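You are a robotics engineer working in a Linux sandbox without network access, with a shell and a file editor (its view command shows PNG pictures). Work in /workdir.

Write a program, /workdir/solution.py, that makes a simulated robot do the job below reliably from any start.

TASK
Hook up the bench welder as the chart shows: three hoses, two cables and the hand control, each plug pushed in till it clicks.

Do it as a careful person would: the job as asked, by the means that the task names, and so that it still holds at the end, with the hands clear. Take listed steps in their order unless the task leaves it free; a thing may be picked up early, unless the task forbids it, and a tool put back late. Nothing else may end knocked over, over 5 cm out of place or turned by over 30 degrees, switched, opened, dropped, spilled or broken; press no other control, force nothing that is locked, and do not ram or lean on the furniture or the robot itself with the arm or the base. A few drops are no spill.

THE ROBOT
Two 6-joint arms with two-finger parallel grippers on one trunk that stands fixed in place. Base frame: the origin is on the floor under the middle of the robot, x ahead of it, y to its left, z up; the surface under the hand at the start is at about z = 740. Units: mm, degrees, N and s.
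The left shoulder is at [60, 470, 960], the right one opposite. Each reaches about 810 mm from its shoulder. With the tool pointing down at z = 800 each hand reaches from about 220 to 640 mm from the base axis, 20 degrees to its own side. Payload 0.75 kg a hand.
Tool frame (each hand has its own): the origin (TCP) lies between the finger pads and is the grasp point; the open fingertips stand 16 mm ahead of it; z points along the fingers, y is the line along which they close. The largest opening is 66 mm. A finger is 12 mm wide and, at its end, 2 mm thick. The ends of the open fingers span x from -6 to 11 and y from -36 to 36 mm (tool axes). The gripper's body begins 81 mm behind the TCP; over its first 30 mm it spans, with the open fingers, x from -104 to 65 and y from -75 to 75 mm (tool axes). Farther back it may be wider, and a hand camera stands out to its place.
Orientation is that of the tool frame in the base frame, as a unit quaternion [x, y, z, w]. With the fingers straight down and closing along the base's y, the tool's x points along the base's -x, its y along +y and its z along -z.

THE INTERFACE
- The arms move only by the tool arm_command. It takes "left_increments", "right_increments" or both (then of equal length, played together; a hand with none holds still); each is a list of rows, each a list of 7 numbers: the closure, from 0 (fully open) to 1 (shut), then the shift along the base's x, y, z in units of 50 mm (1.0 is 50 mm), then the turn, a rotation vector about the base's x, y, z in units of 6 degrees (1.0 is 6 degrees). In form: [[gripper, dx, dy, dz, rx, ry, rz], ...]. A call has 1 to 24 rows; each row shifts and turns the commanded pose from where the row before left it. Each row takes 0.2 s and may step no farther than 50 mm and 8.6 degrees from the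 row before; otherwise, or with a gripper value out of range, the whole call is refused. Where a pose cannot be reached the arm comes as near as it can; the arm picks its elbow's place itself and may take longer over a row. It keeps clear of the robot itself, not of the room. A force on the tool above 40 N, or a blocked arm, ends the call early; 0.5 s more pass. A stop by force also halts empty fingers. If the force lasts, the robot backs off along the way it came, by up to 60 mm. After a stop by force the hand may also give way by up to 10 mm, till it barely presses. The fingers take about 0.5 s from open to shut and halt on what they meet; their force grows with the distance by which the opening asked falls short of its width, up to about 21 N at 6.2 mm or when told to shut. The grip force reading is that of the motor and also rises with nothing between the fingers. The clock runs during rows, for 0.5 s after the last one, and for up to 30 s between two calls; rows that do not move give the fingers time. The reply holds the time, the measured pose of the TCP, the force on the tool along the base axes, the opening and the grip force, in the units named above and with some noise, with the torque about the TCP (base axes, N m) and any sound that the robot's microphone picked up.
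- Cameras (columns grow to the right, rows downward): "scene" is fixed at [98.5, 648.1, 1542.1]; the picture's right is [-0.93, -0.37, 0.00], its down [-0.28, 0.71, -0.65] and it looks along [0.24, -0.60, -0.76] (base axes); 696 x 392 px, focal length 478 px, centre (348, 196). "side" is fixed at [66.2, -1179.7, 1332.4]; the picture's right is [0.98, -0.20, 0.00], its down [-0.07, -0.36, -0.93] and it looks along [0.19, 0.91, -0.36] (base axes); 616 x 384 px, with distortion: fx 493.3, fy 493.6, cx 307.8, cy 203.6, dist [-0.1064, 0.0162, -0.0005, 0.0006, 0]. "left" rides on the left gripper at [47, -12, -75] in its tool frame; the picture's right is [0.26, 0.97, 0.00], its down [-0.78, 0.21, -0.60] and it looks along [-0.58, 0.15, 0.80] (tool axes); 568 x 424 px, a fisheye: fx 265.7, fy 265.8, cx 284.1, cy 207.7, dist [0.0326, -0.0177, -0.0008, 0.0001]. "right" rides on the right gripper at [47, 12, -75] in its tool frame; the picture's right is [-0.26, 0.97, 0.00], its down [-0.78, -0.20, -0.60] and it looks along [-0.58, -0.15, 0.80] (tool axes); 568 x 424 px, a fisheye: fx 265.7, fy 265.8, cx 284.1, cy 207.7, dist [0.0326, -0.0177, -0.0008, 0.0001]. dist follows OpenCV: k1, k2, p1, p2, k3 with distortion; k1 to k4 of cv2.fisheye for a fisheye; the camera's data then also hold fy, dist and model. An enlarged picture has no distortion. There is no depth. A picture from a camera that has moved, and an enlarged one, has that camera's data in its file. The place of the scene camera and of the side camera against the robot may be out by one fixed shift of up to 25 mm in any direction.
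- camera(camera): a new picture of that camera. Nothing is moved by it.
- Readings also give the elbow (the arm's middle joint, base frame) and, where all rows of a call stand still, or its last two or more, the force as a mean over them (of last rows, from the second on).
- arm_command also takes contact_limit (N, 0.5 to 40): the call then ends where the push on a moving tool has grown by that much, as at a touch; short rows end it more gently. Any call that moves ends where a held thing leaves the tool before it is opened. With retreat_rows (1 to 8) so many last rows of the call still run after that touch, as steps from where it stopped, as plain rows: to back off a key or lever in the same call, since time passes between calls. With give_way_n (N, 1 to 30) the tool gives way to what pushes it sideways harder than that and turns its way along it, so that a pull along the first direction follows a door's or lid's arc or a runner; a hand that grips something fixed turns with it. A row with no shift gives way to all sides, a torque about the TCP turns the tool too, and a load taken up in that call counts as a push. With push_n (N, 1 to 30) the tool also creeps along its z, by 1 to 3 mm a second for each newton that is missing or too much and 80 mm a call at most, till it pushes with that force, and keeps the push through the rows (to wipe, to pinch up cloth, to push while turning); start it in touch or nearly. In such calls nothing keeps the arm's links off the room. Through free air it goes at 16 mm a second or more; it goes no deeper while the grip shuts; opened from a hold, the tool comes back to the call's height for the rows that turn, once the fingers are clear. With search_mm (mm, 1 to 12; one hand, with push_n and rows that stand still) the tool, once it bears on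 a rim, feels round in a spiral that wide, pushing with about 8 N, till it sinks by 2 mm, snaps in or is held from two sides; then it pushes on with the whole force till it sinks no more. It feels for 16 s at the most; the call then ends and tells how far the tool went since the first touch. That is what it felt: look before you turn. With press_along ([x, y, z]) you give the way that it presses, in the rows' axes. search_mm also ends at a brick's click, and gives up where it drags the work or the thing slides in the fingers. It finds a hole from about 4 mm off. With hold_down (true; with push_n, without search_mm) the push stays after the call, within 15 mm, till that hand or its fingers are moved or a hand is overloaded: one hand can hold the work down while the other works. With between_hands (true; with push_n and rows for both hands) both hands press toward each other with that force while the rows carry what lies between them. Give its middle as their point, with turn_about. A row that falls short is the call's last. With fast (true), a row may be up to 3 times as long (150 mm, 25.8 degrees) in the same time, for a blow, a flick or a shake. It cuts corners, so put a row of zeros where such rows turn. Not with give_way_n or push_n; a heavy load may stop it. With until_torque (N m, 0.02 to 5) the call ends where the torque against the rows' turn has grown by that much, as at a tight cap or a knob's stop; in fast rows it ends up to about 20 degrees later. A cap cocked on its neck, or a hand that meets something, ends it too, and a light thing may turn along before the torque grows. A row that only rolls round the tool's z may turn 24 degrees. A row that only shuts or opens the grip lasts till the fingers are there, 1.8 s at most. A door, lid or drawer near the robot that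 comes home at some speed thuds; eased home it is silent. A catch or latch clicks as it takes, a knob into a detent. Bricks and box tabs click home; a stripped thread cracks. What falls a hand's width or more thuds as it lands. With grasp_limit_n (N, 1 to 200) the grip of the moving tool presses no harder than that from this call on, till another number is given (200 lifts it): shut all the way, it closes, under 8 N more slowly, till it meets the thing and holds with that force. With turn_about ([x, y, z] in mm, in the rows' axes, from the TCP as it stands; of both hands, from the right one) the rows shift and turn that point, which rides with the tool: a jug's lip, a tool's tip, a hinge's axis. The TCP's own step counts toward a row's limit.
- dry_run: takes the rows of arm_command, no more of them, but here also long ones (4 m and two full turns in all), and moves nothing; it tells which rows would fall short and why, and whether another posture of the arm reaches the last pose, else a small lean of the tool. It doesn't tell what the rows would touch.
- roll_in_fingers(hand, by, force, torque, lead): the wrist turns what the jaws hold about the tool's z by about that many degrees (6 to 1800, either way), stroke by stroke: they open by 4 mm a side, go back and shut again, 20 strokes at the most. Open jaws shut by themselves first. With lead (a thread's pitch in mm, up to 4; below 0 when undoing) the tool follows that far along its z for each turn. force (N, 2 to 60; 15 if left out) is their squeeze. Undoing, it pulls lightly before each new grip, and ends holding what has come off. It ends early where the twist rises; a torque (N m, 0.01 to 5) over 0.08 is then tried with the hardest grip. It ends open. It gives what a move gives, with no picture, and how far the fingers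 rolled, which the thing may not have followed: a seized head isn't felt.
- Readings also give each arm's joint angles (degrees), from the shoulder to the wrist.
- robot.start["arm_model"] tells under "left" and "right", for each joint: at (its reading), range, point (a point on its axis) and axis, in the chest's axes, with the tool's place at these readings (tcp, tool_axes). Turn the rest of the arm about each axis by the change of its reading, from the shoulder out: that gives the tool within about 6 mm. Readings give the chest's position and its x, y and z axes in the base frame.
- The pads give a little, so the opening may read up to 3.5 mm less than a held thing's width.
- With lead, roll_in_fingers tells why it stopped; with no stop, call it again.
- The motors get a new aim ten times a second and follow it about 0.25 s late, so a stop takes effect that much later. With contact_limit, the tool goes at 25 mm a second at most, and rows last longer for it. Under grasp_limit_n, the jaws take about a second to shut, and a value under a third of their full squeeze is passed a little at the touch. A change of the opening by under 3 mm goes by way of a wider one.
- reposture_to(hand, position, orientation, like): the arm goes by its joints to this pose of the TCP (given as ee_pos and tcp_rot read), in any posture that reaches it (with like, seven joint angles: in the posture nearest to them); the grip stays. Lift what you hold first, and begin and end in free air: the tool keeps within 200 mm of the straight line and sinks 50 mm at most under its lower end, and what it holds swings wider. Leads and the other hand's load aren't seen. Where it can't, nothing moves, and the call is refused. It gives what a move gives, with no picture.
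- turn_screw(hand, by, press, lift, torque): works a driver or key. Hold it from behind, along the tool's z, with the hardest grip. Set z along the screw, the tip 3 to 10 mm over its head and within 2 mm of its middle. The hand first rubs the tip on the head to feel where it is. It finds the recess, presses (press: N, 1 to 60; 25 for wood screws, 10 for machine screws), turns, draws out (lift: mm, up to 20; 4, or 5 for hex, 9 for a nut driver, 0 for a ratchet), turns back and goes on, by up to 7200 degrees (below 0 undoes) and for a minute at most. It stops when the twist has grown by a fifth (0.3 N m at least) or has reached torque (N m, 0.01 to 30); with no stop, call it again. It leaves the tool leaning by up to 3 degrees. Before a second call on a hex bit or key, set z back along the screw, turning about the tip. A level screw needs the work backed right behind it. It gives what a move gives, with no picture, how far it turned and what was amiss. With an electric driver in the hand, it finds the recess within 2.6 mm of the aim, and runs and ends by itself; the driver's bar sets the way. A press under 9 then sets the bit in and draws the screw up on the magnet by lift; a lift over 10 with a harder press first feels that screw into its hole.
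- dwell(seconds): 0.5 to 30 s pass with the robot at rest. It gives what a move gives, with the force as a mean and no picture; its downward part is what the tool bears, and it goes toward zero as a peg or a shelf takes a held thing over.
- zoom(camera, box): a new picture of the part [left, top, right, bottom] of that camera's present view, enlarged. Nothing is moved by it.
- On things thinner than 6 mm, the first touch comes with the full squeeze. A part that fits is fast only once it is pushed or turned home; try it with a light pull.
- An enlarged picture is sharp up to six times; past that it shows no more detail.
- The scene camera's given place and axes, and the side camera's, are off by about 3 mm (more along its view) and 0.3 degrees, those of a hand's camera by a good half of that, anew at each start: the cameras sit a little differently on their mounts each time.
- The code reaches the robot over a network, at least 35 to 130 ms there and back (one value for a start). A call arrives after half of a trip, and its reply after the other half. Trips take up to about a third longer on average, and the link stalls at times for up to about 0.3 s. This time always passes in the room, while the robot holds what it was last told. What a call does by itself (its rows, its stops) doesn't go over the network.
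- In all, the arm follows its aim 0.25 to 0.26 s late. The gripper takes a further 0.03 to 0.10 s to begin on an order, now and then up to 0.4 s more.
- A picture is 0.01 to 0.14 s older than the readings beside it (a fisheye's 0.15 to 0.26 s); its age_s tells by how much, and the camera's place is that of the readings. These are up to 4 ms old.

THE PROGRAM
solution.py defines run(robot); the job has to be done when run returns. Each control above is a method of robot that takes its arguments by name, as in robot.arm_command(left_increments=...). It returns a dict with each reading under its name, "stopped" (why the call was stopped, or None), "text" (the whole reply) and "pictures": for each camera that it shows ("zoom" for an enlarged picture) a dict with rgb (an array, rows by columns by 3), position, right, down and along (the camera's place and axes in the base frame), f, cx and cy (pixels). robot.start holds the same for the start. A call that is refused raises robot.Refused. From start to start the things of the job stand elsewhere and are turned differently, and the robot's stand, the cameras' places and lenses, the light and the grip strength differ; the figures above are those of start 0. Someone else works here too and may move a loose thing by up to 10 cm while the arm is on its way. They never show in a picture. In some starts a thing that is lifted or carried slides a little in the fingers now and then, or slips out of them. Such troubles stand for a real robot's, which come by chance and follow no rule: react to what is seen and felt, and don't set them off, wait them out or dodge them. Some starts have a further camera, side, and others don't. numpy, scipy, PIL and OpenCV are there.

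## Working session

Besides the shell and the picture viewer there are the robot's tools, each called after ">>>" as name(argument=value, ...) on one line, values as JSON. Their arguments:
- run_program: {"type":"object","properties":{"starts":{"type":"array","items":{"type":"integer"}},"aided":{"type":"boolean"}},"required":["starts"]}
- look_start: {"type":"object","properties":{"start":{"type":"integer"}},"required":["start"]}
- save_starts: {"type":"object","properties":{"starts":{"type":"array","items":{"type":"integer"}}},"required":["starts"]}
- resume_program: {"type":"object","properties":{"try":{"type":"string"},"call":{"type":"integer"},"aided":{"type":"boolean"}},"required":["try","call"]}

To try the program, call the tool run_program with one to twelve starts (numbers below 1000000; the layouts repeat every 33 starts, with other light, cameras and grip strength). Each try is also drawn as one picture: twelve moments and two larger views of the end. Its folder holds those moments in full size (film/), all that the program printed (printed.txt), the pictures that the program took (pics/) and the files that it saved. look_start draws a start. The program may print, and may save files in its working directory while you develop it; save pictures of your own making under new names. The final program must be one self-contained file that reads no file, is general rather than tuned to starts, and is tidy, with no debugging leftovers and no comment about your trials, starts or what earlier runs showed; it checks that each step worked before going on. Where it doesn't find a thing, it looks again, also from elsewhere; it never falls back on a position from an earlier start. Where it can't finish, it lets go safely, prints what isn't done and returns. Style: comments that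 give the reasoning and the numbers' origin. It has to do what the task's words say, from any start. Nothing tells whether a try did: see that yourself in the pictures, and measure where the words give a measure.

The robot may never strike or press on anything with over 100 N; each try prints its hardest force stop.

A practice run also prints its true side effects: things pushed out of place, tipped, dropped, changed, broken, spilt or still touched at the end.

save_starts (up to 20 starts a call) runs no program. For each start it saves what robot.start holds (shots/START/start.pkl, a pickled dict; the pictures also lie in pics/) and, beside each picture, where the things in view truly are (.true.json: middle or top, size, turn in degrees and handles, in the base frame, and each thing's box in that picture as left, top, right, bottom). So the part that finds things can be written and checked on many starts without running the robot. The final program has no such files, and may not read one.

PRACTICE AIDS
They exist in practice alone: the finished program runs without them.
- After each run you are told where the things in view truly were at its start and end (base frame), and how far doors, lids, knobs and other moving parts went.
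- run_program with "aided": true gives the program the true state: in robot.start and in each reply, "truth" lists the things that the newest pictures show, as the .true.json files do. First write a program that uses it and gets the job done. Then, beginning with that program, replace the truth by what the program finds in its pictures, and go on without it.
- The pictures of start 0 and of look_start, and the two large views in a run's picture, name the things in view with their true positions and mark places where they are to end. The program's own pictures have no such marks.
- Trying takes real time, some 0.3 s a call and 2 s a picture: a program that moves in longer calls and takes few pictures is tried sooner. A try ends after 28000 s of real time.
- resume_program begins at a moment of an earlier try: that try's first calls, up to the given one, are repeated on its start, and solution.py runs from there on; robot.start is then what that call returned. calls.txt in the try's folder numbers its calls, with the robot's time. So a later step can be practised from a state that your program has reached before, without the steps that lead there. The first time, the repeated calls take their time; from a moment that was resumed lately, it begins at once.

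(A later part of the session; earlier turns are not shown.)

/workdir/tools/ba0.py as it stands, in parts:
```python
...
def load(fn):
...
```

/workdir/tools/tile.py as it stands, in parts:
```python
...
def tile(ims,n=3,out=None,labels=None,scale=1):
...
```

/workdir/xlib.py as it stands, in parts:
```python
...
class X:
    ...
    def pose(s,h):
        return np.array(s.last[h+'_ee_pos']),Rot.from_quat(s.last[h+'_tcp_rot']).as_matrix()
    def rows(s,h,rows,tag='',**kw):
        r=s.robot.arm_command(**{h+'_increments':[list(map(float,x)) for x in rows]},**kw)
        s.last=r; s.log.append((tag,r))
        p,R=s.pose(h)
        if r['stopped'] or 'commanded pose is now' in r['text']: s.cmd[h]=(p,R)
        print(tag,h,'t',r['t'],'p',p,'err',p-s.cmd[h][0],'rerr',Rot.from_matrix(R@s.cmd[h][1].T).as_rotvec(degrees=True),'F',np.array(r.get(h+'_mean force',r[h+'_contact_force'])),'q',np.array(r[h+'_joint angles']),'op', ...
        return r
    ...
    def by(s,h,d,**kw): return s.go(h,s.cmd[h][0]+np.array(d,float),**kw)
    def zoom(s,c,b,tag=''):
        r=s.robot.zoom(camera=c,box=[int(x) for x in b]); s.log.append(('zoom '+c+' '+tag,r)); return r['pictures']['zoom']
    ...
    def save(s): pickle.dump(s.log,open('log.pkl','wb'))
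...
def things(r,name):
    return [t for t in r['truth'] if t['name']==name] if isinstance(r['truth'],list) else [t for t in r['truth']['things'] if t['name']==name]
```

>>> resume_program(try="009_start0", call=14, aided=true)

```text
start 0: the program ran to its end; ended at 106 s after 60 calls; force stops 0; side effects: tig cooler supply plug is still touched; picture: runs/010_start0/film.png
truly, at the start (base frame, mm): blue hose middle [330.0, 251.0, 744.0]; blue plug middle [395.0, 331.0, 748.0], turned -78.0 degrees; blue plug middle [422.0, 204.0, 748.0], turned -78.0 degrees; red hose middle [271.0, 234.0, 744.0]; red plug middle [356.0, 385.0, 748.0], turned -76.0 degrees; red plug middle [416.0, 140.0, 748.0], turned -76.0 degrees; green hose middle [314.0, -14.0, 744.0]; green plug middle [392.0, 41.0, 747.0], turned -91.0 degrees; green plug middle [391.0, -72.0, 747.0], turned -91.0 degrees; black cable middle [239.0, -51.0, 744.0]; black plug middle [336.0, 83.0, 751.0], turned -80.0 degrees; black plug middle [374.0, -145.0, 751.0], turned -80.0 degrees; yellow cable middle [299.0, -366.0, 745.0]; yellow plug middle [360.0, -278.0, 751.0], turned -75.0 degrees; yellow plug middle [396.0, -411.0, 751.0], turned -75.0 degrees; grey lead middle [252.0, -236.0, 745.0]
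truly, at the end (base frame, mm): blue hose middle [363.0, 293.0, 746.0]; blue plug middle [417.0, 348.0, 796.0], turned -107.0 degrees; blue plug middle [424.0, 203.0, 748.0], turned -112.0 degrees; red hose middle [271.0, 234.0, 744.0]; red plug middle [356.0, 385.0, 748.0], turned -76.0 degrees; red plug middle [416.0, 140.0, 748.0], turned -76.0 degrees; green hose middle [314.0, -14.0, 744.0]; green plug middle [392.0, 41.0, 747.0], turned -91.0 degrees; green plug middle [391.0, -72.0, 747.0], turned -91.0 degrees; black cable middle [239.0, -51.0, 744.0]; black plug middle [336.0, 83.0, 751.0], turned -80.0 degrees; black plug middle [374.0, -145.0, 751.0], turned -80.0 degrees; yellow cable middle [299.0, -366.0, 745.0]; yellow plug middle [360.0, -278.0, 751.0], turned -75.0 degrees; yellow plug middle [396.0, -411.0, 751.0], turned -75.0 degrees; grey lead middle [252.0, -236.0, 745.0]
04 -0.74  0.71] F [ 7.68 -2.35 -2.38] q [ 25.2  17.7   0.  138.4  52.5 -19.6 -35.6] op 14.2 20.5 None {}
   >> [431.0, 349.0, 795.0] -107.0 167 [765.0, 825.0] None None
OFF (0, 0)
PUSH left t 94.6 p [451.9 350.5 794.8] err [37.1 -2.   1.2] rerr [-0.49  0.48  0.44] F [-17.4    4.09  10.78] q [ 23.5  20.2   0.  133.1  57.7 -16.1 -42.5] op 14.2 21.2 None {}
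   >> [452.0, 346.0, 792.0] -107.0 165 [762.0, 822.0] None None
 left t 95.8 p [448.5 352.5 797.7] err [14.6  2.   2.9] rerr [-0.1  -0.63  0.56] F [ 7.49 -2.27 -2.07] q [ 24.   19.5   0.  134.5  55.5 -17.9 -40. ] op 14.2 20.7 None {}
pull left t 97.1 p [444.  352.4 797.9] err [14.1  1.9  3.1] rerr [-0.11 -0.74  0.56] F [ 8.05 -2.48 -2.46] q [ 24.4  19.1   0.  135.4  54.8 -18.3 -38.9] op 14.2 20.8 None {}
   >> [445.0, 347.0, 795.0] -107.0 167 [765.0, 825.0] None None
pull left t 98.3 p [439.9 352.9 798.1] err [14.   2.4  3.3] rerr [-0.07 -0.63  0.45] F [ 7.62 -1.68 -3.27] q [ 24.6  18.7   0.  136.2  54.2 -18.6 -38.2] op 14.2 21.3 None {}
   >> [441.0, 347.0, 795.0] -107.0 167 [765.0, 825.0] None None
pull left t 99.5 p [436.5 353.3 798.2] err [14.6  2.8  3.4] rerr [-0.03 -0.63  0.71] F [ 8.04 -2.56 -2.59] q [ 24.9  18.3   0.  136.8  54.1 -18.9 -37.8] op 14.2 21.1 None {}
   >> [438.0, 348.0, 795.0] -107.0 167 [765.0, 825.0] None None
pull left t 100.7 p [433.2 352.9 798.1] err [15.3  2.4  3.3] rerr [-0.07 -0.73  0.45] F [ 8.34 -2.45 -2.17] q [ 25.2  18.1   0.  137.5  53.2 -19.3 -36.6] op 14.2 20.9 None {}
   >> [434.0, 347.0, 795.0] -107.0 167 [765.0, 825.0] None None
pull left t 101.9 p [427.6 353.  798.4] err [13.7  2.5  3.6] rerr [ 0.08 -0.74  0.38] F [ 7.38 -1.74 -3.54] q [ 25.7  17.5   0.  138.6  53.2 -19.7 -36.2] op 14.2 20.8 None {}
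   >> [429.0, 347.0, 796.0] -107.0 167 [766.0, 826.0] None None
pull left t 103.1 p [423.7 353.  798.1] err [13.8  2.5  3.3] rerr [-0.04 -0.74  0.71] F [ 7.61 -2.63 -2.36] q [ 26.1  17.3   0.  139.3  53.  -20.1 -35.3] op 14.2 21.7 None {}
   >> [425.0, 347.0, 795.0] -107.0 167 [765.0, 825.0] None None
pull left t 104.3 p [419.9 354.5 798.2] err [14.   4.   3.4] rerr [-0.04 -0.74  0.71] F [ 7.45 -2.44 -2.51] q [ 26.1  16.9   0.  140.1  51.9 -20.5 -34.1] op 14.2 20.7 None {}
   >> [421.0, 349.0, 795.0] -107.0 167 [765.0, 825.0] None None
pull left t 105.4 p [415.9 353.7 798.5] err [14.   3.2  3.7] rerr [ 0.04 -0.74  0.49] F [ 7.75 -2.58 -3.06] q [ 26.7  16.5   0.  140.8  51.9 -20.9 -33.7] op 14.2 21.4 None {}
   >> [417.0, 348.0, 796.0] -107.0 167 [766.0, 826.0] None None
```

```bash
cd /workdir && ls runs; sed -e 's/rerr \[[^]]*\]//; s/ q \[[^]]*\]//' runs/010*/printed.txt | cut -c1-260
```

```text
003_start0
004_start0
005_start0
006_start0
006_start14
006_start5
007_start0
007_start5
008_start0
009_start0
010_start0
 left t 18.8 p [398.3 357.8 806.3] err [0.  0.  0.1]  F [ 4.57 -2.91 -7.13] op 14.7 21.6 None {}
   >> [410.0, 352.0, 797.0] -91.0 89 [788.0, 805.0] None None
fix left t 20.0 p [417.1 362.8 809.5] err [-1.2  1.4  5.3]  F [-5.75  1.4   2.95] op 14.7 20.8 None {}
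   >> [429.0, 357.0, 800.0] -91.0 90 [792.0, 808.0] None None
fix left t 21.2 p [416.9 362.1 803.8] err [-2.4  2.1  4.6]  F [-4.68  2.61  4.32] op 14.7 21.2 None {}
   >> [428.0, 357.0, 794.0] -91.0 90 [786.0, 803.0] None None
fix left t 22.4 p [420.6 360.9 805.1] err [-0.7  2.3  4.9]  F [-5.07  3.22  2.7 ] op 14.7 20.6 None {}
   >> [432.0, 355.0, 796.0] -91.0 90 [787.0, 804.0] None None
fix left t 23.6 p [420.4 360.  803.6] err [1.1 0.8 4.4]  F [-2.74  1.42  3.48] op 14.7 21.0 None {}
   >> [432.0, 354.0, 794.0] -91.0 90 [786.0, 803.0] None None
OFF (6, 0)
PUSH left t 27.4 p [424.3 356.2 794.8] err [ 5.  -3.  -4.4]  F [-20.63   4.39   5.84] op 14.7 21.0 None {}
   >> [435.0, 351.0, 786.0] -92.0 93 [776.0, 796.0] None None
 left t 28.6 p [422.  358.8 798.7] err [15.7  2.6  3.9]  F [ 6.42 -3.07 -5.74] op 14.7 20.8 None {}
 left t 29.8 p [421.8 358.9 798.7] err [15.5  2.7  3.9]  F [ 7.04 -3.33 -5.81] op 14.7 21.3 None {}
   >> [433.0, 353.0, 790.0] -92.0 94 [779.0, 801.0] None None
fix left t 31.0 p [420.  355.1 810. ] err [16.7  2.3  5.2]  F [ 6.15 -2.97 -7.11] op 14.7 20.9 None {}
   >> [431.0, 350.0, 801.0] -92.0 95 [790.0, 812.0] None None
fix left t 32.2 p [418.  355.3 808.9] err [15.7  2.9  5.1]  F [ 5.94 -2.88 -4.54] op 14.7 21.1 None {}
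   >> [429.0, 350.0, 800.0] -92.0 94 [789.0, 811.0] None None
OFF (0, 5)
PUSH left t 36.0 p [426.5 352.4 803. ] err [24.2 -0.  -0.8]  F [-18.92   4.07   4.18] op 14.2 21.5 None {}
   >> [435.0, 347.0, 796.0] -96.0 106 [779.0, 813.0] None None
 left t 37.1 p [423.6 355.2 808. ] err [15.1  2.8  5. ]  F [ 6.74 -3.62 -5.38] op 14.2 21.1 None {}
 left t 38.3 p [423.5 355.2 808.1] err [15.   2.8  5.1]  F [ 6.45 -3.02 -5.32] op 14.2 21.3 None {}
   >> [432.0, 350.0, 801.0] -96.0 108 [783.0, 819.0] None None
fix left t 39.5 p [423.2 355.5 808.5] err [16.7 -0.5 11.5]  F [ 2.23 -0.7   1.85] op 14.2 21.3 None {}
   >> [432.0, 350.0, 802.0] -96.0 109 [783.0, 820.0] None None
fix left t 40.7 p [421.3 358.1 803.4] err [16.8 -1.5 13.4]  F [ 1.39 -0.43  3.52] op 14.2 21.3 None {}
   >> [431.0, 352.0, 797.0] -96.0 109 [778.0, 815.0] None None
fix left t 41.9 p [421.  359.6 801. ] err [17.5 -1.6 13. ]  F [ 1.56 -1.05  3.34] op 14.2 20.7 None {}
   >> [430.0, 353.0, 794.0] -97.0 109 [776.0, 812.0] None None
fix left t 43.1 p [420.5 361.1 800.6] err [17.  -0.7 11.6]  F [ 2.48 -1.36 -0.13] op 14.2 21.4 None {}
   >> [430.0, 355.0, 794.0] -96.0 109 [775.0, 812.0] None None
OFF (4, 0)
PUSH left t 46.9 p [432.6 359.5 787.6] err [29.1 -2.3 -1.4]  F [-17.88   3.5    2.85] op 14.2 21.0 None {}
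   >> [439.0, 355.0, 782.0] -102.0 126 [757.0, 807.0] None None
 left t 48.1 p [431.7 362.  794.2] err [17.1  2.5  6.6]  F [ 6.59 -2.99 -6.07] op 14.2 21.0 None {}
 left t 49.3 p [431.6 362.  794.3] err [17.   2.5  6.7]  F [ 6.5  -3.03 -5.61] op 14.2 20.8 None {}
   >> [438.0, 356.0, 789.0] -102.0 128 [764.0, 814.0] None None
fix left t 50.4 p [424.2 356.6 797.1] err [17.6  3.5  7.5]  F [ 6.9  -2.5  -6.49] op 14.2 20.7 None {}
   >> [431.0, 351.0, 792.0] -102.0 128 [766.0, 817.0] None None
fix left t 51.6 p [423.8 355.3 797.6] err [18.2  3.6  9. ]  F [ 5.59 -1.98 -4.48] op 14.2 20.8 None {}
   >> [430.0, 350.0, 792.0] -102.0 129 [767.0, 818.0] None None
fix left t 52.8 p [423.8 355.3 797.7] err [18.2  4.  10.1]  F [ 4.48 -1.74 -2.38] op 14.2 21.1 None {}
   >> [431.0, 350.0, 792.0] -102.0 129 [767.0, 818.0] None None
fix left t 54.0 p [424.5 353.7 798.4] err [19.9  2.8 11.8]  F [ 3.05 -1.06 -0.09] op 14.2 20.9 None {}
   >> [431.0, 348.0, 793.0] -102.0 129 [767.0, 819.0] None None
OFF (0, -4)
PUSH left t 57.8 p [442.5 350.7 790.6] err [37.9 -0.2  4. ]  F [-17.36   3.69   4.92] op 14.2 21.0 None {}
   >> [446.0, 346.0, 787.0] -105.0 148 [757.0, 816.0] None None
 left t 59.0 p [437.9 352.1 794.4] err [13.4  1.4  3.8]  F [ 6.89 -2.84 -4.34] op 14.2 20.8 None {}
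 left t 60.2 p [437.8 352.2 794.4] err [13.3  1.5  3.8]  F [ 7.05 -3.06 -4.15] op 14.2 21.3 None {}
   >> [441.0, 347.0, 791.0] -106.0 150 [761.0, 821.0] None None
fix left t 61.4 p [427.7 353.2 799.1] err [14.2  2.9  4.5]  F [ 6.92 -2.18 -5.66] op 14.2 20.7 None {}
   >> [431.0, 348.0, 795.0] -105.0 150 [766.0, 825.0] None None
fix left t 62.6 p [426.  351.2 799.3] err [13.5  2.3  4.7]  F [ 7.35 -2.03 -5.71] op 14.2 21.0 None {}
   >> [430.0, 346.0, 796.0] -106.0 150 [766.0, 825.0] None None
fix left t 64.0 p [426.2 350.8 799.6] err [13.7  1.3  6. ]  F [ 6.08 -2.51 -3.25] op 14.2 20.9 None {}
   >> [430.0, 345.0, 796.0] -106.0 150 [766.0, 825.0] None None
fix left t 65.1 p [425.8 351.4 799.4] err [13.3  0.3  6.8]  F [ 5.41 -2.66 -2.39] op 14.2 21.3 None {}
   >> [429.0, 346.0, 796.0] -106.0 150 [766.0, 825.0] None None
OFF (-3, 0)
PUSH left t 68.9 p [451.7 349.7 794.4] err [39.2 -1.4  1.8]  F [-16.3    3.53   6.98] op 14.2 20.9 None {}
   >> [452.0, 345.0, 792.0] -108.0 165 [761.0, 822.0] None None
 left t 70.1 p [446.8 351.6 798.4] err [13.1  1.9  4. ]  F [ 7.26 -2.35 -3.66] op 14.2 21.5 None {}
 left t 71.3 p [446.6 351.6 798.5] err [12.9  1.9  4.1]  F [ 6.9  -1.73 -4.69] op 14.2 21.5 None {}
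   >> [448.0, 346.0, 796.0] -107.0 164 [765.0, 826.0] None None
fix left t 72.5 p [429.  355.6 800.5] err [13.3  2.3  4.1]  F [ 6.92 -2.46 -3.19] op 14.2 20.9 None {}
   >> [430.0, 350.0, 798.0] -107.0 164 [767.0, 828.0] None None
OFF (0, 3)
PUSH left t 76.3 p [451.8 350.7 797. ] err [36.1 -2.6  0.6]  F [-17.49   3.61   8.66] op 14.2 21.0 None {}
   >> [452.0, 346.0, 794.0] -107.0 165 [764.0, 825.0] None None
 left t 77.5 p [447.5 353.8 799.4] err [13.7  3.1  2.4]  F [ 8.04 -2.82 -3.18] op 14.2 20.8 None {}
 left t 78.7 p [447.4 353.9 799.5] err [13.6  3.2  2.5]  F [ 7.74 -2.84 -3.17] op 14.2 20.9 None {}
   >> [449.0, 349.0, 797.0] -107.0 166 [767.0, 827.0] None None
fix left t 79.9 p [427.8 355.3 798.5] err [13.   2.   3.5]  F [ 7.69 -2.43 -2.74] op 14.2 21.2 None {}
   >> [429.0, 349.0, 796.0] -107.0 167 [766.0, 826.0] None None
fix left t 81.1 p [428.9 356.  798.8] err [13.1  0.1  4.8]  F [ 4.82 -2.81 -1.94] op 14.2 21.0 None {}
   >> [430.0, 350.0, 796.0] -107.0 167 [766.0, 826.0] None None
fix left t 82.3 p [429.  357.7 798.9] err [13.2  0.2  5.9]  F [ 3.92 -2.54 -1.69] op 14.2 21.2 None {}
   >> [430.0, 352.0, 796.0] -107.0 167 [766.0, 826.0] None None
fix left t 83.5 p [429.  357.4 798.9] err [13.2  0.3  6.9]  F [ 2.78 -1.68  0.78] op 14.2 21.3 None {}
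   >> [430.0, 351.0, 796.0] -107.0 167 [766.0, 826.0] None None
OFF (2, 0)
PUSH left t 87.2 p [451.8 354.9 793.6] err [36.  -2.2  1.6]  F [-18.13   3.82  11.22] op 14.2 21.6 None {}
   >> [452.0, 350.0, 791.0] -107.0 165 [761.0, 821.0] None None
 left t 88.4 p [448.2 357.2 797.8] err [14.4  2.3  4.2]  F [ 7.78 -2.17 -2.08] op 14.2 20.4 None {}
 left t 89.6 p [448.  357.3 797.9] err [14.2  2.4  4.3]  F [ 7.94 -2.31 -2.06] op 14.2 21.2 None {}
   >> [449.0, 352.0, 795.0] -107.0 167 [765.0, 825.0] None None
fix left t 90.8 p [429.2 354.7 797.9] err [14.4  2.2  4.3]  F [ 7.68 -2.35 -2.38] op 14.2 20.5 None {}
   >> [431.0, 349.0, 795.0] -107.0 167 [765.0, 825.0] None None
OFF (0, 0)
PUSH left t 94.6 p [451.9 350.5 794.8] err [37.1 -2.   1.2]  F [-17.4    4.09  10.78] op 14.2 21.2 None {}
   >> [452.0, 346.0, 792.0] -107.0 165 [762.0, 822.0] None None
 left t 95.8 p [448.5 352.5 797.7] err [14.6  2.   2.9]  F [ 7.49 -2.27 -2.07] op 14.2 20.7 None {}
pull left t 97.1 p [444.  352.4 797.9] err [14.1  1.9  3.1]  F [ 8.05 -2.48 -2.46] op 14.2 20.8 None {}
   >> [445.0, 347.0, 795.0] -107.0 167 [765.0, 825.0] None None
pull left t 98.3 p [439.9 352.9 798.1] err [14.   2.4  3.3]  F [ 7.62 -1.68 -3.27] op 14.2 21.3 None {}
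   >> [441.0, 347.0, 795.0] -107.0 167 [765.0, 825.0] None None
pull left t 99.5 p [436.5 353.3 798.2] err [14.6  2.8  3.4]  F [ 8.04 -2.56 -2.59] op 14.2 21.1 None {}
   >> [438.0, 348.0, 795.0] -107.0 167 [765.0, 825.0] None None
pull left t 100.7 p [433.2 352.9 798.1] err [15.3  2.4  3.3]  F [ 8.34 -2.45 -2.17] op 14.2 20.9 None {}
   >> [434.0, 347.0, 795.0] -107.0 167 [765.0, 825.0] None None
pull left t 101.9 p [427.6 353.  798.4] err [13.7  2.5  3.6]  F [ 7.38 -1.74 -3.54] op 14.2 20.8 None {}
   >> [429.0, 347.0, 796.0] -107.0 167 [766.0, 826.0] None None
pull left t 103.1 p [423.7 353.  798.1] err [13.8  2.5  3.3]  F [ 7.61 -2.63 -2.36] op 14.2 21.7 None {}
   >> [425.0, 347.0, 795.0] -107.0 167 [765.0, 825.0] None None
pull left t 104.3 p [419.9 354.5 798.2] err [14.   4.   3.4]  F [ 7.45 -2.44 -2.51] op 14.2 20.7 None {}
   >> [421.0, 349.0, 795.0] -107.0 167 [765.0, 825.0] None None
pull left t 105.4 p [415.9 353.7 798.5] err [14.   3.2  3.7]  F [ 7.75 -2.58 -3.06] op 14.2 21.4 None {}
   >> [417.0, 348.0, 796.0] -107.0 167 [766.0, 826.0] None None
```

```bash
cd /workdir && cat xlib.py - > solution.py <<'E'
def pl(x,name='blue plug'):
    t=things(x.log[-1][1],name)[0]
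    print('   >>',t['centre'],t['yaw'],t['tilt'], x.last.get('heard'), x.last.get('the left tool went since the first touch'))
    return np.array(t['centre'])
def run(robot):
    x=X(robot); h='left'; x.g[h]=1
    r=robot.dwell(seconds=0.5); x.last=r; x.cmd[h]=x.pose(h); R=x.cmd[h][1]
    x.zoom(h,[204,60,364,220])
    for i in range(10):
        x.by(h,[-3,0,0],tag='pull'); c=pl(x)
        if c[0]<436: break
    x.zoom(h,[204,60,364,220])
    if c[0]<436:
      for off in ((0,0),(2,0),(0,2),(-2,-1),(0,-3),(3.5,0),(0,4)):
        x.by(h,[-20,0,0]); x.by(h,[8,0,0]); c=pl(x)
        for i in range(3):
            e=np.array([426+3*i,349.6+off[0],795+off[1]])-c
            x.by(h,e*[1,.8,.8],tag='fix'); c=pl(x)
        print('OFF',off)
        r=x.rows(h,[[1,0,0,0,0,0,0]]*4,push_n=15,press_along=[1,-0.04,0],search_mm=5,tag='PUSH'); pl(x)
        x.by(h,[-25,0,0]); pl(x)
    x.save()
E
```

```text
(no output)
```

>>> resume_program(try="009_start0", call=20, aided=true)

```text
start 0: the program ran to its end; ended at 166 s after 59 calls; force stops 0; side effects: tig cooler supply plug is still touched; picture: runs/011_start0/film.png
truly, at the start (base frame, mm): blue hose middle [330.0, 251.0, 744.0]; blue plug middle [395.0, 331.0, 748.0], turned -78.0 degrees; blue plug middle [422.0, 204.0, 748.0], turned -78.0 degrees; red hose middle [271.0, 234.0, 744.0]; red plug middle [356.0, 385.0, 748.0], turned -76.0 degrees; red plug middle [416.0, 140.0, 748.0], turned -76.0 degrees; green hose middle [314.0, -14.0, 744.0]; green plug middle [392.0, 41.0, 747.0], turned -91.0 degrees; green plug middle [391.0, -72.0, 747.0], turned -91.0 degrees; black cable middle [239.0, -51.0, 744.0]; black plug middle [336.0, 83.0, 751.0], turned -80.0 degrees; black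 plug middle [374.0, -145.0, 751.0], turned -80.0 degrees; yellow cable middle [299.0, -366.0, 745.0]; yellow plug middle [360.0, -278.0, 751.0], turned -75.0 degrees; yellow plug middle [396.0, -411.0, 751.0], turned -75.0 degrees; grey lead middle [252.0, -236.0, 745.0]
truly, at the end (base frame, mm): blue hose middle [328.0, 299.0, 795.0]; blue plug middle [416.0, 351.0, 795.0], turned -91.0 degrees; blue plug middle [393.0, 230.0, 751.0], turned -105.0 degrees; red hose middle [271.0, 234.0, 744.0]; red plug middle [356.0, 385.0, 748.0], turned -76.0 degrees; red plug middle [416.0, 140.0, 748.0], turned -76.0 degrees; green hose middle [314.0, -14.0, 744.0]; green plug middle [392.0, 41.0, 747.0], turned -91.0 degrees; green plug middle [391.0, -72.0, 747.0], turned -91.0 degrees; black cable middle [239.0, -51.0, 744.0]; black plug middle [336.0, 83.0, 751.0], turned -80.0 degrees; black plug middle [374.0, -145.0, 751.0], turned -80.0 degrees; yellow cable middle [299.0, -366.0, 745.0]; yellow plug middle [360.0, -278.0, 751.0], turned -75.0 degrees; yellow plug middle [396.0, -411.0, 751.0], turned -75.0 degrees; grey lead middle [252.0, -236.0, 745.0]
21.3 p [439.  355.7 806.8] err [28.7   5.32 22.2 ] rerr [-2.77 -1.36 -0.23] F [-5.8   1.27  3.64] q [  18.6   15.3    0.   132.9  109.9   -3.9 -100.3] op 14.4 21.1 None {}
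   >> [433.0, 352.0, 796.0] -95.0 86 None None
OFF (3.5, 0)
PUSH left t 135.1 p [453.1 353.2 807. ] err [0. 0. 0.] rerr [0. 0. 0.] F [-17.96   2.33   0.51] q [  17.1   17.1    0.   127.4  172.9   -8.4 -162.8] op 14.4 20.6 stopped in row 4 (left hand): it sank and bears again, or is held from two sides; the commanded pose is now the measured one {'the left tool went since the first touch': [6.5, -2.3, 2.1]}
   >> [440.0, 350.0, 796.0] -91.0 71 None [6.5, -2.3, 2.1]
 left t 136.2 p [429.6 354.  803.3] err [ 1.5  0.8 -3.7] rerr [ 0.27  0.33 -0.54] F [ 7.19 -2.11 -5.59] q [  18.1   15.1    0.   132.2  167.    -6.1 -156.6] op 14.4 20.9 None {}
   >> [416.0, 351.0, 792.0] -92.0 71 None None
 left t 137.4 p [408.  354.1 804.8] err [-0.1  0.9 -2.2] rerr [ 0.39  0.43 -0.52] F [ 8.03 -1.49 -5.09] q [  19.5   12.4    0.   136.5  155.3   -5.  -143.6] op 14.4 20.5 None {}
 left t 138.7 p [412.1 352.2 807.6] err [-4.  -1.   0.6] rerr [ 0.18 -0.04 -0.78] F [-4.03  1.71 -0.38] q [  19.5   12.4    0.   135.9  157.9   -5.  -146.4] op 14.4 20.9 None {}
   >> [399.0, 349.0, 797.0] -92.0 71 None None
fix left t 140.1 p [440.8 354.9 810.3] err [-2.3   1.22  1.7 ] rerr [ 0.08 -0.29 -0.91] F [-6.47  1.92  1.67] q [  17.2   15.     0.   130.3  174.    -7.4 -164.6] op 14.4 21.4 None {}
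   >> [427.0, 352.0, 799.0] -92.0 72 None None
fix left t 141.3 p [444.1 354.3 810.7] err [-1.    2.54  2.1 ] rerr [ 0.02 -0.39 -0.68] F [-6.27  2.78  1.83] q [  17.2   15.4    0.   129.6  173.3   -7.7 -163.6] op 14.4 21.3 None {}
   >> [430.0, 351.0, 800.0] -92.0 72 None None
fix left t 142.4 p [447.  352.6 809.3] err [-0.1   1.96  1.5 ] rerr [ 0.02 -0.39 -0.68] F [-6.48  3.11  1.79] q [  17.3   16.     0.   128.9  173.1   -7.8 -163.4] op 14.4 21.0 None {}
   >> [433.0, 349.0, 798.0] -92.0 72 None None
OFF (0, 4)
PUSH left t 164.4 p [452.9 351.8 809.7] err [5.8  1.16 1.9 ] rerr [-0.38 -0.21 -0.43] F [-4.36  0.86  0.33] q [  17.    16.6    0.   127.6  176.4   -8.4 -166.6] op 14.4 21.2 None {'the left tool went since the first touch': [2.2, 0.9, 0.3]}
   >> [439.0, 348.0, 799.0] -91.0 72 None [2.2, 0.9, 0.3]
 left t 165.6 p [429.6 354.5 805.8] err [ 7.5   3.86 -2.  ] rerr [-0.6   0.62 -0.29] F [ 7.44 -2.46 -5.95] q [  17.6   14.6    0.   132.2  175.5   -6.5 -164.8] op 14.4 20.9 None {}
   >> [416.0, 351.0, 795.0] -91.0 71 None None
```

```bash
cd /workdir && sed -e 's/rerr \[[^]]*\]//; s/ q \[[^]]*\]//' runs/011*/printed.txt | cut -c1-230 | grep -v '^fix' | grep -v '^ left'
```

```text
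pull left t 25.9 p [439.5 354.1 803.7] err [2.9 0.1 0. ]  F [ 6.65 -2.27 -1.39] op 14.7 20.7 None {}
   >> [450.0, 349.0, 795.0] -92.0 91 None None
pull left t 27.1 p [439.2 354.3 803.8] err [5.6 0.3 0.1]  F [15.79 -4.41 -7.86] op 14.6 20.7 None {}
   >> [450.0, 349.0, 795.0] -92.0 91 None None
pull left t 28.3 p [437.2 354.5 803.7] err [6.6 0.5 0. ]  F [17.39 -5.03 -9.07] op 14.6 21.2 None {}
   >> [448.0, 349.0, 795.0] -92.0 91 None None
pull left t 29.5 p [435.8 354.5 803.7] err [8.2 0.5 0. ]  F [16.98 -4.01 -7.16] op 14.6 20.6 None {}
   >> [447.0, 349.0, 794.0] -92.0 91 None None
pull left t 30.7 p [430.2 354.7 803.5] err [ 5.6  0.7 -0.2]  F [ 9.44 -2.37 -5.98] op 14.6 21.0 None {}
   >> [441.0, 349.0, 794.0] -92.0 91 None None
pull left t 31.9 p [426.1 354.9 803.5] err [ 4.5  0.9 -0.2]  F [ 7.16 -2.05 -2.76] op 14.6 21.0 None {'heard': 'pop'}
   >> [437.0, 350.0, 794.0] -92.0 91 pop None
pull left t 33.0 p [419.5 353.7 800.6] err [ 0.9 -0.3 -3.1]  F [ 6.69 -2.77 -5.97] op 14.6 20.8 None {}
   >> [430.0, 348.0, 791.0] -92.0 90 None None
   >> [415.0, 350.0, 794.0] -92.0 91 None None
   >> [427.0, 349.0, 796.0] -92.0 91 None None
   >> [428.0, 350.0, 795.0] -93.0 91 None None
   >> [433.0, 349.0, 796.0] -92.0 91 None None
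OFF (0, 0)
PUSH left t 45.4 p [440.2 354.  803. ] err [0. 0. 0.]  F [-14.19   3.45   5.26] op 14.6 21.0 stopped in row 4 (left hand): it sank and bears again, or is held from two sides; the commanded pose is now the measured one {'the left t
   >> [450.0, 349.0, 794.0] -92.0 92 snap [6.5, -0.3, -0.5]
   >> [426.0, 347.0, 791.0] -93.0 90 pop None
   >> [410.0, 349.0, 793.0] -93.0 90 None None
   >> [427.0, 352.0, 799.0] -93.0 90 None None
   >> [428.0, 351.0, 795.0] -93.0 90 None None
   >> [433.0, 352.0, 795.0] -93.0 90 None None
OFF (2, 0)
PUSH left t 55.3 p [434.7 354.3 800.6] err [0. 0. 0.]  F [-13.09   3.1    5.94] op 14.4 20.9 stopped in row 4 (left hand): it sank and bears again, or is held from two sides; the commanded pose is now the measured one {'the left t
   >> [444.0, 350.0, 792.0] -94.0 96 None [8.1, -0.7, -2.0]
   >> [420.0, 350.0, 788.0] -94.0 94 None None
   >> [405.0, 350.0, 792.0] -94.0 95 None None
   >> [428.0, 349.0, 796.0] -94.0 95 None None
   >> [428.0, 350.0, 796.0] -94.0 95 None None
   >> [431.0, 350.0, 797.0] -94.0 95 None None
OFF (0, 2)
PUSH left t 68.4 p [439.4 352.7 806.2] err [0. 0. 0.]  F [-14.43   2.29   2.24] op 14.4 20.8 stopped in row 4 (left hand): it sank and bears again, or is held from two sides; the commanded pose is now the measured one {'the left t
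   >> [447.0, 349.0, 796.0] -92.0 88 None [13.8, 0.9, 1.4]
   >> [423.0, 349.0, 793.0] -92.0 87 None None
   >> [407.0, 349.0, 797.0] -93.0 88 None None
   >> [427.0, 348.0, 796.0] -92.0 88 None None
   >> [429.0, 349.0, 794.0] -93.0 88 None None
   >> [432.0, 347.0, 793.0] -93.0 88 None None
OFF (-2, -1)
PUSH left t 89.3 p [439.3 346.3 803. ] err [0. 0. 0.]  F [-18.74   2.88   1.97] op 14.4 21.1 stopped in row 4 (left hand): it sank and bears again, or is held from two sides; the commanded pose is now the measured one {'the left t
   >> [436.0, 343.0, 792.0] -93.0 83 None [11.5, -3.3, 1.6]
   >> [411.0, 344.0, 790.0] -93.0 83 None None
   >> [396.0, 342.0, 792.0] -94.0 83 None None
   >> [427.0, 348.0, 791.0] -94.0 83 None None
   >> [429.0, 350.0, 792.0] -94.0 83 None None
   >> [432.0, 349.0, 793.0] -94.0 83 None None
OFF (0, -3)
PUSH left t 114.2 p [446.5 350.9 803.7] err [ 9.2  -2.44 -0.1 ]  F [-17.     2.58   0.23] op 14.4 20.7 None {'the left tool went since the first touch': [5.5, 1.2, 0.6]}
   >> [437.0, 349.0, 792.0] -98.0 82 None [5.5, 1.2, 0.6]
   >> [435.0, 357.0, 807.0] -95.0 85 None None
   >> [421.0, 355.0, 811.0] -95.0 86 None None
   >> [427.0, 354.0, 801.0] -95.0 86 None None
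   >> [429.0, 354.0, 797.0] -95.0 86 None None
   >> [433.0, 352.0, 796.0] -95.0 86 None None
OFF (3.5, 0)
PUSH left t 135.1 p [453.1 353.2 807. ] err [0. 0. 0.]  F [-17.96   2.33   0.51] op 14.4 20.6 stopped in row 4 (left hand): it sank and bears again, or is held from two sides; the commanded pose is now the measured one {'the left 
   >> [440.0, 350.0, 796.0] -91.0 71 None [6.5, -2.3, 2.1]
   >> [416.0, 351.0, 792.0] -92.0 71 None None
   >> [399.0, 349.0, 797.0] -92.0 71 None None
   >> [427.0, 352.0, 799.0] -92.0 72 None None
   >> [430.0, 351.0, 800.0] -92.0 72 None None
   >> [433.0, 349.0, 798.0] -92.0 72 None None
OFF (0, 4)
PUSH left t 164.4 p [452.9 351.8 809.7] err [5.8  1.16 1.9 ]  F [-4.36  0.86  0.33] op 14.4 21.2 None {'the left tool went since the first touch': [2.2, 0.9, 0.3]}
   >> [439.0, 348.0, 799.0] -91.0 72 None [2.2, 0.9, 0.3]
   >> [416.0, 351.0, 795.0] -91.0 71 None None
```

```bash
cd /workdir && python3 - <<'E'
import pickle,numpy as np,json
np.set_printoptions(precision=1,suppress=True,linewidth=220)
S=[pickle.load(open(f'shots/{i}/start.pkl','rb')) for i in range(33)]
print(S[0].keys()); print(json.dumps(S[0]['arm_model']['left'])[:1500])
print({k:v for k,v in S[0]['pictures']['left'].items() if k!='rgb'})
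for h in('left','right'):
    m=np.array([s['arm_model'][h]['joints'][1]['point'] for s in S]); print(m.min(0),m.max(0))
    m=np.array([s[h+'_ee_pos'] for s in S]); print(m.min(0),m.max(0))
m=np.array([s['chest position'] for s in S]); print(m.min(0),m.max(0))
import glob
z=[t['foot_top_z'][0] for f in glob.glob('shots/*/pics/*.true.json') for t in json.load(open(f))['things'] if 'foot_top_z' in t]
print(np.unique(z,return_counts=True))
print({(t['name'],tuple(t['size'])) for f in glob.glob('shots/*/pics/*.true.json') for t in json.load(open(f))['things'] if 'size' in t})
E
```

```text
dict_keys(['stopped', 'text', 't', 'left_ee_pos', 'left_tcp_rot', 'left_contact_force', 'left_moment', 'left_opening', 'left_finger_force', 'left_joint angles', 'left_elbow', 'right_ee_pos', 'right_tcp_rot', 'right_contact_force', 'right_moment', 'right_opening', 'right_finger_force', 'right_joint angles', 'right_elbow', 'chest position', 'chest axes', 'pictures', 'arm_model'])
{"at": [49.94, 4.67, 0.0, 82.8, -0.05, 93.26, 49.71], "range": [[-175.0, 175.0], [-104.0, 70.0], [0.0, 0.0], [2.0, 178.0], [-175.0, 175.0], [-105.0, 126.0], [-175.0, 175.0]], "point": [[60.0, 470.0, -48.0], [60.0, 470.0, 0.0], [60.0, 470.0, 0.0], [113.9, 405.9, 294.2], [242.5, 252.9, 303.0], [306.8, 176.5, 307.4], [306.0, 177.6, 202.6]], "axis": [[0.0, 0.0, -1.0], [0.7654, 0.6436, 0.0], [0.0, 0.0, 0.0], [0.7654, 0.6436, 0.0], [-0.6429, 0.7646, -0.0441], [0.7654, 0.6436, 0.0009], [0.0076, -0.0103, 0.9999]], "slides": [false, false, false, false, false, false, false], "tcp": [305.4, 178.5, 107.7], "tool_axes": [[-1.0, 0.0032, 0.0068], [0.0033, 0.9999, 0.0103], [-0.0068, 0.0103, -0.9999]]}
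{'position': array([ 258.8,  165.7, 1144.1]), 'right': array([-0.3,  1. ,  0. ]), 'down': array([0.8, 0.2, 0.6]), 'along': array([ 0.6,  0.2, -0.8]), 'f': 265.7, 'cx': 284.1, 'cy': 207.7, 'fy': 265.8, 'dist': array([ 0., -0., -0.,  0.]), 'model': 'fisheye', 'age_s': 0.226}Traceback (most recent call last):
  File "<stdin>", line 7, in <module>
KeyError: 'joints'
```

```bash
cd /workdir && python3 - <<'E'
import pickle,numpy as np,json
np.set_printoptions(precision=3,suppress=True,linewidth=220)
S=[pickle.load(open(f'shots/{i}/start.pkl','rb')) for i in range(33)]
for h in('left','right'):
    m=np.array([s['arm_model'][h]['point'][1] for s in S]); print(m.min(0),m.max(0))
    m=np.array([s[h+'_ee_pos'] for s in S]); print(m.min(0),m.max(0))
    for k in('f','cx','cy','dist'):
        m=np.array([s['pictures'][h][k] for s in S]); print(k,m.min(0),m.max(0))
    print({s['pictures'][h]['rgb'].shape for s in S})
    M=[]
    for s in S:
        a=s['arm_model'][h]; R=np.array(a['tool_axes']).T; p=s['pictures'][h]
        M.append(np.r_[R.T@(p['position']-s[h+'_ee_pos']),R.T@p['along'],R.T@p['right']])
    print(np.mean(M,0),np.std(M,0))
m=np.array([s['chest position'] for s in S]); print(m.min(0),m.max(0))
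import glob
z=[t['foot_top_z'][0] for f in glob.glob('shots/*/pics/*.true.json') for t in json.load(open(f))['things'] if 'foot_top_z' in t]
print(np.unique(z,return_counts=True))
print({(t['name'],tuple(t['size'])) for f in glob.glob('shots/*/pics/*.true.json') for t in json.load(open(f))['things'] if 'size' in t})
L=pickle.load(open('runs/009_start0/log.pkl','rb'))
print([{k:repr(v.tolist() if hasattr(v,'tolist') else v) for k,v in r['pictures']['zoom'].items() if k!='rgb'} for t,r in L if 'zoom' in r['pictures']][0])
E
```

```text
[ 60. 470.   0.] [ 60. 470.   0.]
[ 261.6   94.5 1010.9] [ 402.8  409.4 1142.1]
f 265.7 265.7
cx 284.1 284.1
cy 207.7 207.7
dist [ 0.033 -0.018 -0.001  0.   ] [ 0.033 -0.018 -0.001  0.   ]
{(424, 568, 3)}
[ 47.102 -12.493 -75.949  -0.577   0.153   0.802   0.256   0.967  -0.   ] [0.297 0.244 0.154 0.001 0.001 0.001 0.001 0.    0.001]
[  60. -470.    0.] [  60. -470.    0.]
[ 259.6 -229.1 1009.8] [ 373.7   16.6 1088.4]
f 265.7 265.7
cx 284.1 284.1
cy 207.7 207.7
dist [ 0.033 -0.018 -0.001  0.   ] [ 0.033 -0.018 -0.001  0.   ]
{(424, 568, 3)}
[ 47.067  12.536 -74.429  -0.577  -0.153   0.802  -0.256   0.967  -0.   ] [0.404 0.349 0.196 0.001 0.001 0.001 0.001 0.    0.001]
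[ -0.2  -0.2 959.8] [  0.2   0.3 960.2]
(array([737., 738., 739., 740.]), array([   8,    4,   32, 1276]))
{('yellow plug', (22.0, 22.0, 69.0)), ('black plug', (22.0, 22.0, 69.0)), ('green plug', (15.0, 15.0, 55.0)), ('blue plug', (16.0, 16.0, 57.0)), ('red plug', (16.0, 16.0, 57.0))}
{'position': '[303.6, 308.6, 786.9]', 'right': '[-0.3766, 0.9223, -0.0864]', 'down': '[0.2053, 0.1741, 0.9631]', 'along': '[0.9034, 0.345, -0.2549]', 'f': '824.7', 'cx': '284.2', 'cy': '526.0', 'age_s': '0.236'}
```

```bash
mkdir -p /workdir/src && cd /workdir && cat > src/a_kin.py <<'E'
import numpy as np
import cv2
from scipy import ndimage
from scipy.spatial.transform import Rotation

# ---------------------------------------------------------------------------
# Kinematics.  Lengths (mm) and ranges (degrees) are those of the arm_model.
# ---------------------------------------------------------------------------
HANDS = ('left', 'right')
SENSE = {'left': -1.0, 'right': 1.0}      # the arms' roll joints turn in mirrored senses
SHOULDER = {'left': np.array([60.0, 470.0, 960.0]), 'right': np.array([60.0, -470.0, 960.0])}
UPPER_ARM = np.array([59.5, 0.0, 300.0])
FOREARM = 300.0
WRIST_TO_TCP = 199.7
JOINT_LOW = np.array([-175.0, -104.0, 2.0, -175.0, -105.0, -175.0])
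JOINT_HIGH = np.array([175.0, 70.0, 178.0, 175.0, 126.0, 175.0])
UP = np.array([0.0, 0.0, 1.0])


def rot_x(deg):
    c, s = np.cos(np.radians(deg)), np.sin(np.radians(deg))
    return np.array([[1, 0, 0], [0, c, -s], [0, s, c]])


def rot_y(deg):
    c, s = np.cos(np.radians(deg)), np.sin(np.radians(deg))
    return np.array([[c, 0, s], [0, 1, 0], [-s, 0, c]])


def rot_z(deg):
    c, s = np.cos(np.radians(deg)), np.sin(np.radians(deg))
    return np.array([[c, -s, 0], [s, c, 0], [0, 0, 1]])


def turn(rotvec_deg):
    return cv2.Rodrigues(np.radians(np.asarray(rotvec_deg, float)))[0]


def turn_between(r_from, r_to):
    return Rotation.from_matrix(r_to @ r_from.T).as_rotvec(degrees=True)


def unit(v):
    return v / np.linalg.norm(v, axis=-1, keepdims=True)


def heading(yaw):
    return rot_z(yaw)[:, 0]


def yaw_of(v):
    return np.degrees(np.arctan2(v[1], v[0]))


def wrap(deg):
    return (deg + 180.0) % 360.0 - 180.0


def tool_axes(yaw, pitch, roll=0.0):
    """Fingers down, then leaned forward by pitch, rolled about the heading, turned by yaw.

    The hand camera then rides on the near side and looks ahead past the fingers."""
    return rot_z(yaw) @ rot_x(roll) @ rot_y(-pitch) @ np.diag([-1.0, 1.0, -1.0])


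def forward(hand, q):
    """The TCP's place and axes for six joint angles."""
    s = SENSE[hand]
    r = rot_z(s * q[0]) @ rot_y(q[1])
    p = SHOULDER[hand] + r @ UPPER_ARM
    r = r @ rot_y(q[2])
    p = p + FOREARM * r[:, 2]
    r = r @ rot_z(s * q[3]) @ rot_y(q[4]) @ rot_z(s * q[5])
    return p + WRIST_TO_TCP * r[:, 2], r


def place_wrist(hand, wrist):
    """The three big joints that bring the wrist's centre to a point (nan out of reach)."""
    w = wrist - SHOULDER[hand]
    out, span = np.hypot(w[0], w[1]), np.linalg.norm(w)
    upper = np.linalg.norm(UPPER_ARM)
    crank = np.degrees(np.arctan2(UPPER_ARM[0], UPPER_ARM[2]))
    if not abs(upper - FOREARM) < span < upper + FOREARM:
        return np.full(3, np.nan)
    elbow = np.degrees(np.arccos((span ** 2 - upper ** 2 - FOREARM ** 2) / (2 * upper * FOREARM)))
    lift = np.degrees(np.arccos((span ** 2 + upper ** 2 - FOREARM ** 2) / (2 * upper * span)))
    return np.array([SENSE[hand] * yaw_of(w), np.degrees(np.arctan2(out, w[2])) - lift - crank, elbow + crank])


def inverse(hand, p, r, bend=-1.0):
    """Joint angles for a pose.  bend is the sign of the wrist's pitch joint: -1 (hand bent up
    from the forearm) covers all the work at the bench within the joints' ranges."""
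    s = SENSE[hand]
    big = place_wrist(hand, p - WRIST_TO_TCP * r[:, 2])
    m = (rot_z(s * big[0]) @ rot_y(big[1] + big[2])).T @ r
    wrist = np.degrees([s * np.arctan2(bend * m[1, 2], bend * m[0, 2]), bend * np.arccos(np.clip(m[2, 2], -1, 1)),
                        s * np.arctan2(bend * m[2, 1], -bend * m[2, 0])])
    return np.r_[big, wrist]


def bring_point(hand, q, point, goal):
    """q with its three big joints changed so that a point of the tool lies at goal."""
    q = np.array(q, float)
    for _ in range(8):
        p, r = forward(hand, q)
        miss = goal - p - r @ point
        if np.linalg.norm(miss) < 0.01:
            break
        columns = []
        for step in 0.01 * np.eye(6)[:3]:
            p2, r2 = forward(hand, q + step)
            columns.append((p2 - p + (r2 - r) @ point) / 0.01)
        q[:3] += np.clip(np.linalg.lstsq(np.array(columns).T, miss, rcond=None)[0], -15, 15)
    return q


def joint_margin(q):
    """Degrees to the nearest end of a joint's range (-inf out of reach)."""
    return np.min(np.minimum(q - JOINT_LOW, JOINT_HIGH - q)) if np.isfinite(q).all() else -np.inf

E
cat > src/b_arm.py <<'E'

# ---------------------------------------------------------------------------
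# One arm.  Its joints are soft and stick, so each trails its command by
#     lag = sag + (way it last turned) * play.
# Both terms are learnt from every move (a Kalman filter for each joint) and are
# added to the next command.  The readings are the motors': the true angles are
# the readings plus an offset that the cameras find (see Bench).
# ---------------------------------------------------------------------------
TCP = np.zeros(3)
FULL_OPENING = 66.0


class Arm:
    def __init__(self, robot, hand):
        self.robot, self.hand = robot, hand
        self.offset = np.zeros(6)
        self.closure = 0.0
        self.sounds = []
        self.way = np.zeros(6)
        self.lag = np.array([[0.0, 0.3], [-0.7, 0.6], [-0.3, 0.5], [0.0, 0.5], [0.0, 0.35], [0.0, 0.5]])
        self.lag_cov = np.tile(np.diag([0.4 ** 2, 0.15 ** 2]), (6, 1, 1))
        self.read(robot.start)
        self.aim = self.q.copy()
        self.commanded = forward(hand, self.q)

    def read(self, reply):
        """Takes the readings; the TCP's place is finer than the rounded angles, so it refines them."""
        hand = self.hand
        angles = np.delete(np.array(reply[hand + '_joint angles'], float), 2)
        self.q = bring_point(hand, angles, TCP, np.array(reply[hand + '_ee_pos'], float))
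        self.opening = reply[hand + '_opening']
        self.force = np.array(reply.get(hand + '_mean force', reply[hand + '_contact_force']))
        self.stopped = reply['stopped']
        if reply.get('heard'):
            self.sounds.append(str(reply['heard']))

    def pose(self):
        """The TCP's true place and axes, as well as they are known."""
        return forward(self.hand, self.q + self.offset)

    def where(self, point=TCP):
        p, r = self.pose()
        return p + r @ point

    def play_rows(self, aims, still=1, **options):
        """Commands a series of joint angles, one row each; False if a force stopped the arm."""
        aims = list(aims) + [aims[-1]] * still
        while aims:
            rows = []
            for self.aim in aims[:24]:
                (p0, r0), self.commanded = self.commanded, forward(self.hand, self.aim)
                p, r = self.commanded
                rows.append([self.closure, *map(float, (p - p0) / 50), *map(float, turn_between(r0, r) / 6)])
            aims = aims[24:]
            reply = self.robot.arm_command(**{self.hand + '_increments': rows}, **options)
            self.read(reply)
            if self.stopped or 'commanded pose' in reply['text']:
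                self.aim = self.q.copy()
                self.commanded = forward(self.hand, self.q)
                self.way[:] = 0
                return False
        return True

    def follow(self, path, speed=40.0, trust=1.0, still=1):
        """Goes through a list of joint readings, the TCP on straight lines between them."""
        start, aims, last, last_aim = self.q.copy(), [], self.q, self.aim
        lead = self.aim - self.q
        for goal in path:
            change = goal - last
            moving = np.abs(change) > 0.02
            way = np.where(moving, np.sign(change), self.way)
            # A joint that goes on the same way keeps its lag on a short move; one that turns
            # round has first to cross its play, taken a little short so as not to overshoot.
            learnt = self.lag[:, 0] + way * self.lag[:, 1] * np.where(way == self.way, 1.0, trust)
            learnt = np.where((way == self.way) & (np.abs(goal - start).max() < 4), lead, learnt)
            lead = np.where(moving, learnt, lead)
            aims += self.line(last_aim, goal + lead, speed)
            last, last_aim, self.way = goal, goal + lead, way
        done = self.play_rows(aims, still)
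        if done:
            self.learn(start, change)
        return done

    def line(self, q0, q1, speed):
        """Rows from q0 to q1: the wrist's joints turn evenly, which is safe near its singularity."""
        (p0, r0), (p1, r1) = forward(self.hand, q0), forward(self.hand, q1)
        count = int(max(np.linalg.norm(p1 - p0) / speed, np.linalg.norm(turn_between(r0, r1)) / 6,
                        np.abs(q1 - q0).max() / 10)) + 1
        while True:
            aims = [bring_point(self.hand, q0 + t * (q1 - q0), TCP, p0 + t * (p1 - p0))
                    for t in np.arange(1, count) / count] + [q1]
            axes = [r0] + [forward(self.hand, q)[1] for q in aims]
            if max(np.linalg.norm(turn_between(a, b)) for a, b in zip(axes, axes[1:])) < 8 or count > 99:
                return aims
            count += 1 + count // 4

    def learn(self, start, last_change):
        travel = np.abs(self.q - start)
        self.lag_cov[:, 0, 0] += (0.012 * travel.max()) ** 2 + 0.02 ** 2      # the sag changes with the posture
        self.lag_cov[:, 1, 1] += (0.002 * travel.max()) ** 2 + 0.01 ** 2
        for i in range(6):
            h = np.array([1.0, self.way[i]])
            surprise = self.aim[i] - self.q[i] - h @ self.lag[i]
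            slid = abs(last_change[i]) > 0.02 and travel[i] > 0.08 and (self.q[i] - start[i]) * self.way[i] > 0
            if slid or abs(last_change[i]) > 2 or surprise * self.way[i] > 0:
                gain = self.lag_cov[i] @ h / (h @ self.lag_cov[i] @ h + 0.06 ** 2)
                self.lag[i] += gain * surprise
                self.lag_cov[i] -= np.outer(gain, h @ self.lag_cov[i])
            if not slid and abs(last_change[i]) <= 2 and surprise * self.way[i] < -0.05:
                self.way[i] = 0
        self.lag[:, 1] = np.clip(self.lag[:, 1], 0.05, 1.5)

    def joints_for(self, goal, axes, point=TCP):
        """The readings at which a point of the tool truly lies at goal."""
        return inverse(self.hand, goal - axes @ point, axes) - self.offset

    def nudge(self, goal, axes, point=TCP, speed=10.0):
        """A short, exact move.  Only the point's place matters to a tenth of a degree's worth,
        so a wrist joint isn't turned round for less than 0.7 degrees; the big joints make up for it."""
        q = self.joints_for(goal, axes, point)
        change = q - self.q
        idle = (np.abs(change) < 0.7) & (np.sign(change) != self.way)
        q[3:] = np.where(idle, self.q, q)[3:]
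        q = bring_point(self.hand, q + self.offset, point, goal) - self.offset
        return self.follow([q], speed, trust=0.8)

    def grip(self, opening, rows=3):
        self.closure = float(np.clip(1 - opening / FULL_OPENING, 0, 1))
        return self.play_rows([self.aim], rows - 1)

    def reposture(self, q):
        """To the readings q by the robot's own joint move, which also makes the commanded pose known."""
        p, r = forward(self.hand, q)
        like = [float(a) for a in np.insert(q, 2, 0.0)]
        self.read(self.robot.reposture_to(hand=self.hand, position=p.tolist(), like=like,
                                          orientation=Rotation.from_matrix(r).as_quat().tolist()))
        self.aim = self.q.copy() if self.stopped else q.copy()
        self.commanded = forward(self.hand, self.aim)
        self.way[:] = 0

E
cat src/a_kin.py src/b_arm.py - > solution.py <<'E'
np.set_printoptions(precision=2,suppress=True,linewidth=200)
def run(robot):
    rng=np.random.default_rng(0); tip=np.array([-14.,0,35]); res=[]
    for h,s in(('left',1),('right',-1)):
        a=Arm(robot,h)
        a.reposture(a.joints_for(np.array([330,s*340,900.]),tool_axes(0,40)))
        for k,y in enumerate((420,300,200,100,30,400)):
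            yaw=rng.uniform(-8,8); d=heading(yaw); R=tool_axes(yaw,40); G=np.array([rng.uniform(400,425),s*y,840])
            a.follow([a.joints_for(G-50*d+[0,10,-30],tool_axes(yaw+20,40),tip)])
            a.follow([a.joints_for(G-45*d,R,tip),a.joints_for(G-25*d,R,tip)]); o=[]
            o.append(rot_z(-yaw)@(a.where(tip)-G))
            G=G+rng.normal(size=3)*1.5
            for dist in (14,7,4,3,2,-4):
                a.nudge(G-dist*d,R,tip); o.append(rot_z(-yaw)@(a.where(tip)-G))
            print(h,y,*[np.round(x,1) for x in o],'rot',turn_between(R,a.pose()[1]),'q5',a.q[4].round())
            res.append(o)
        print(a.lag.T)
        a.follow([a.joints_for(np.array([330,s*340,900.]),tool_axes(0,40))])
    print(np.sqrt((np.array(res)[:,:,1:]**2).mean(0)).T)
E
```

```text
(no output)
```

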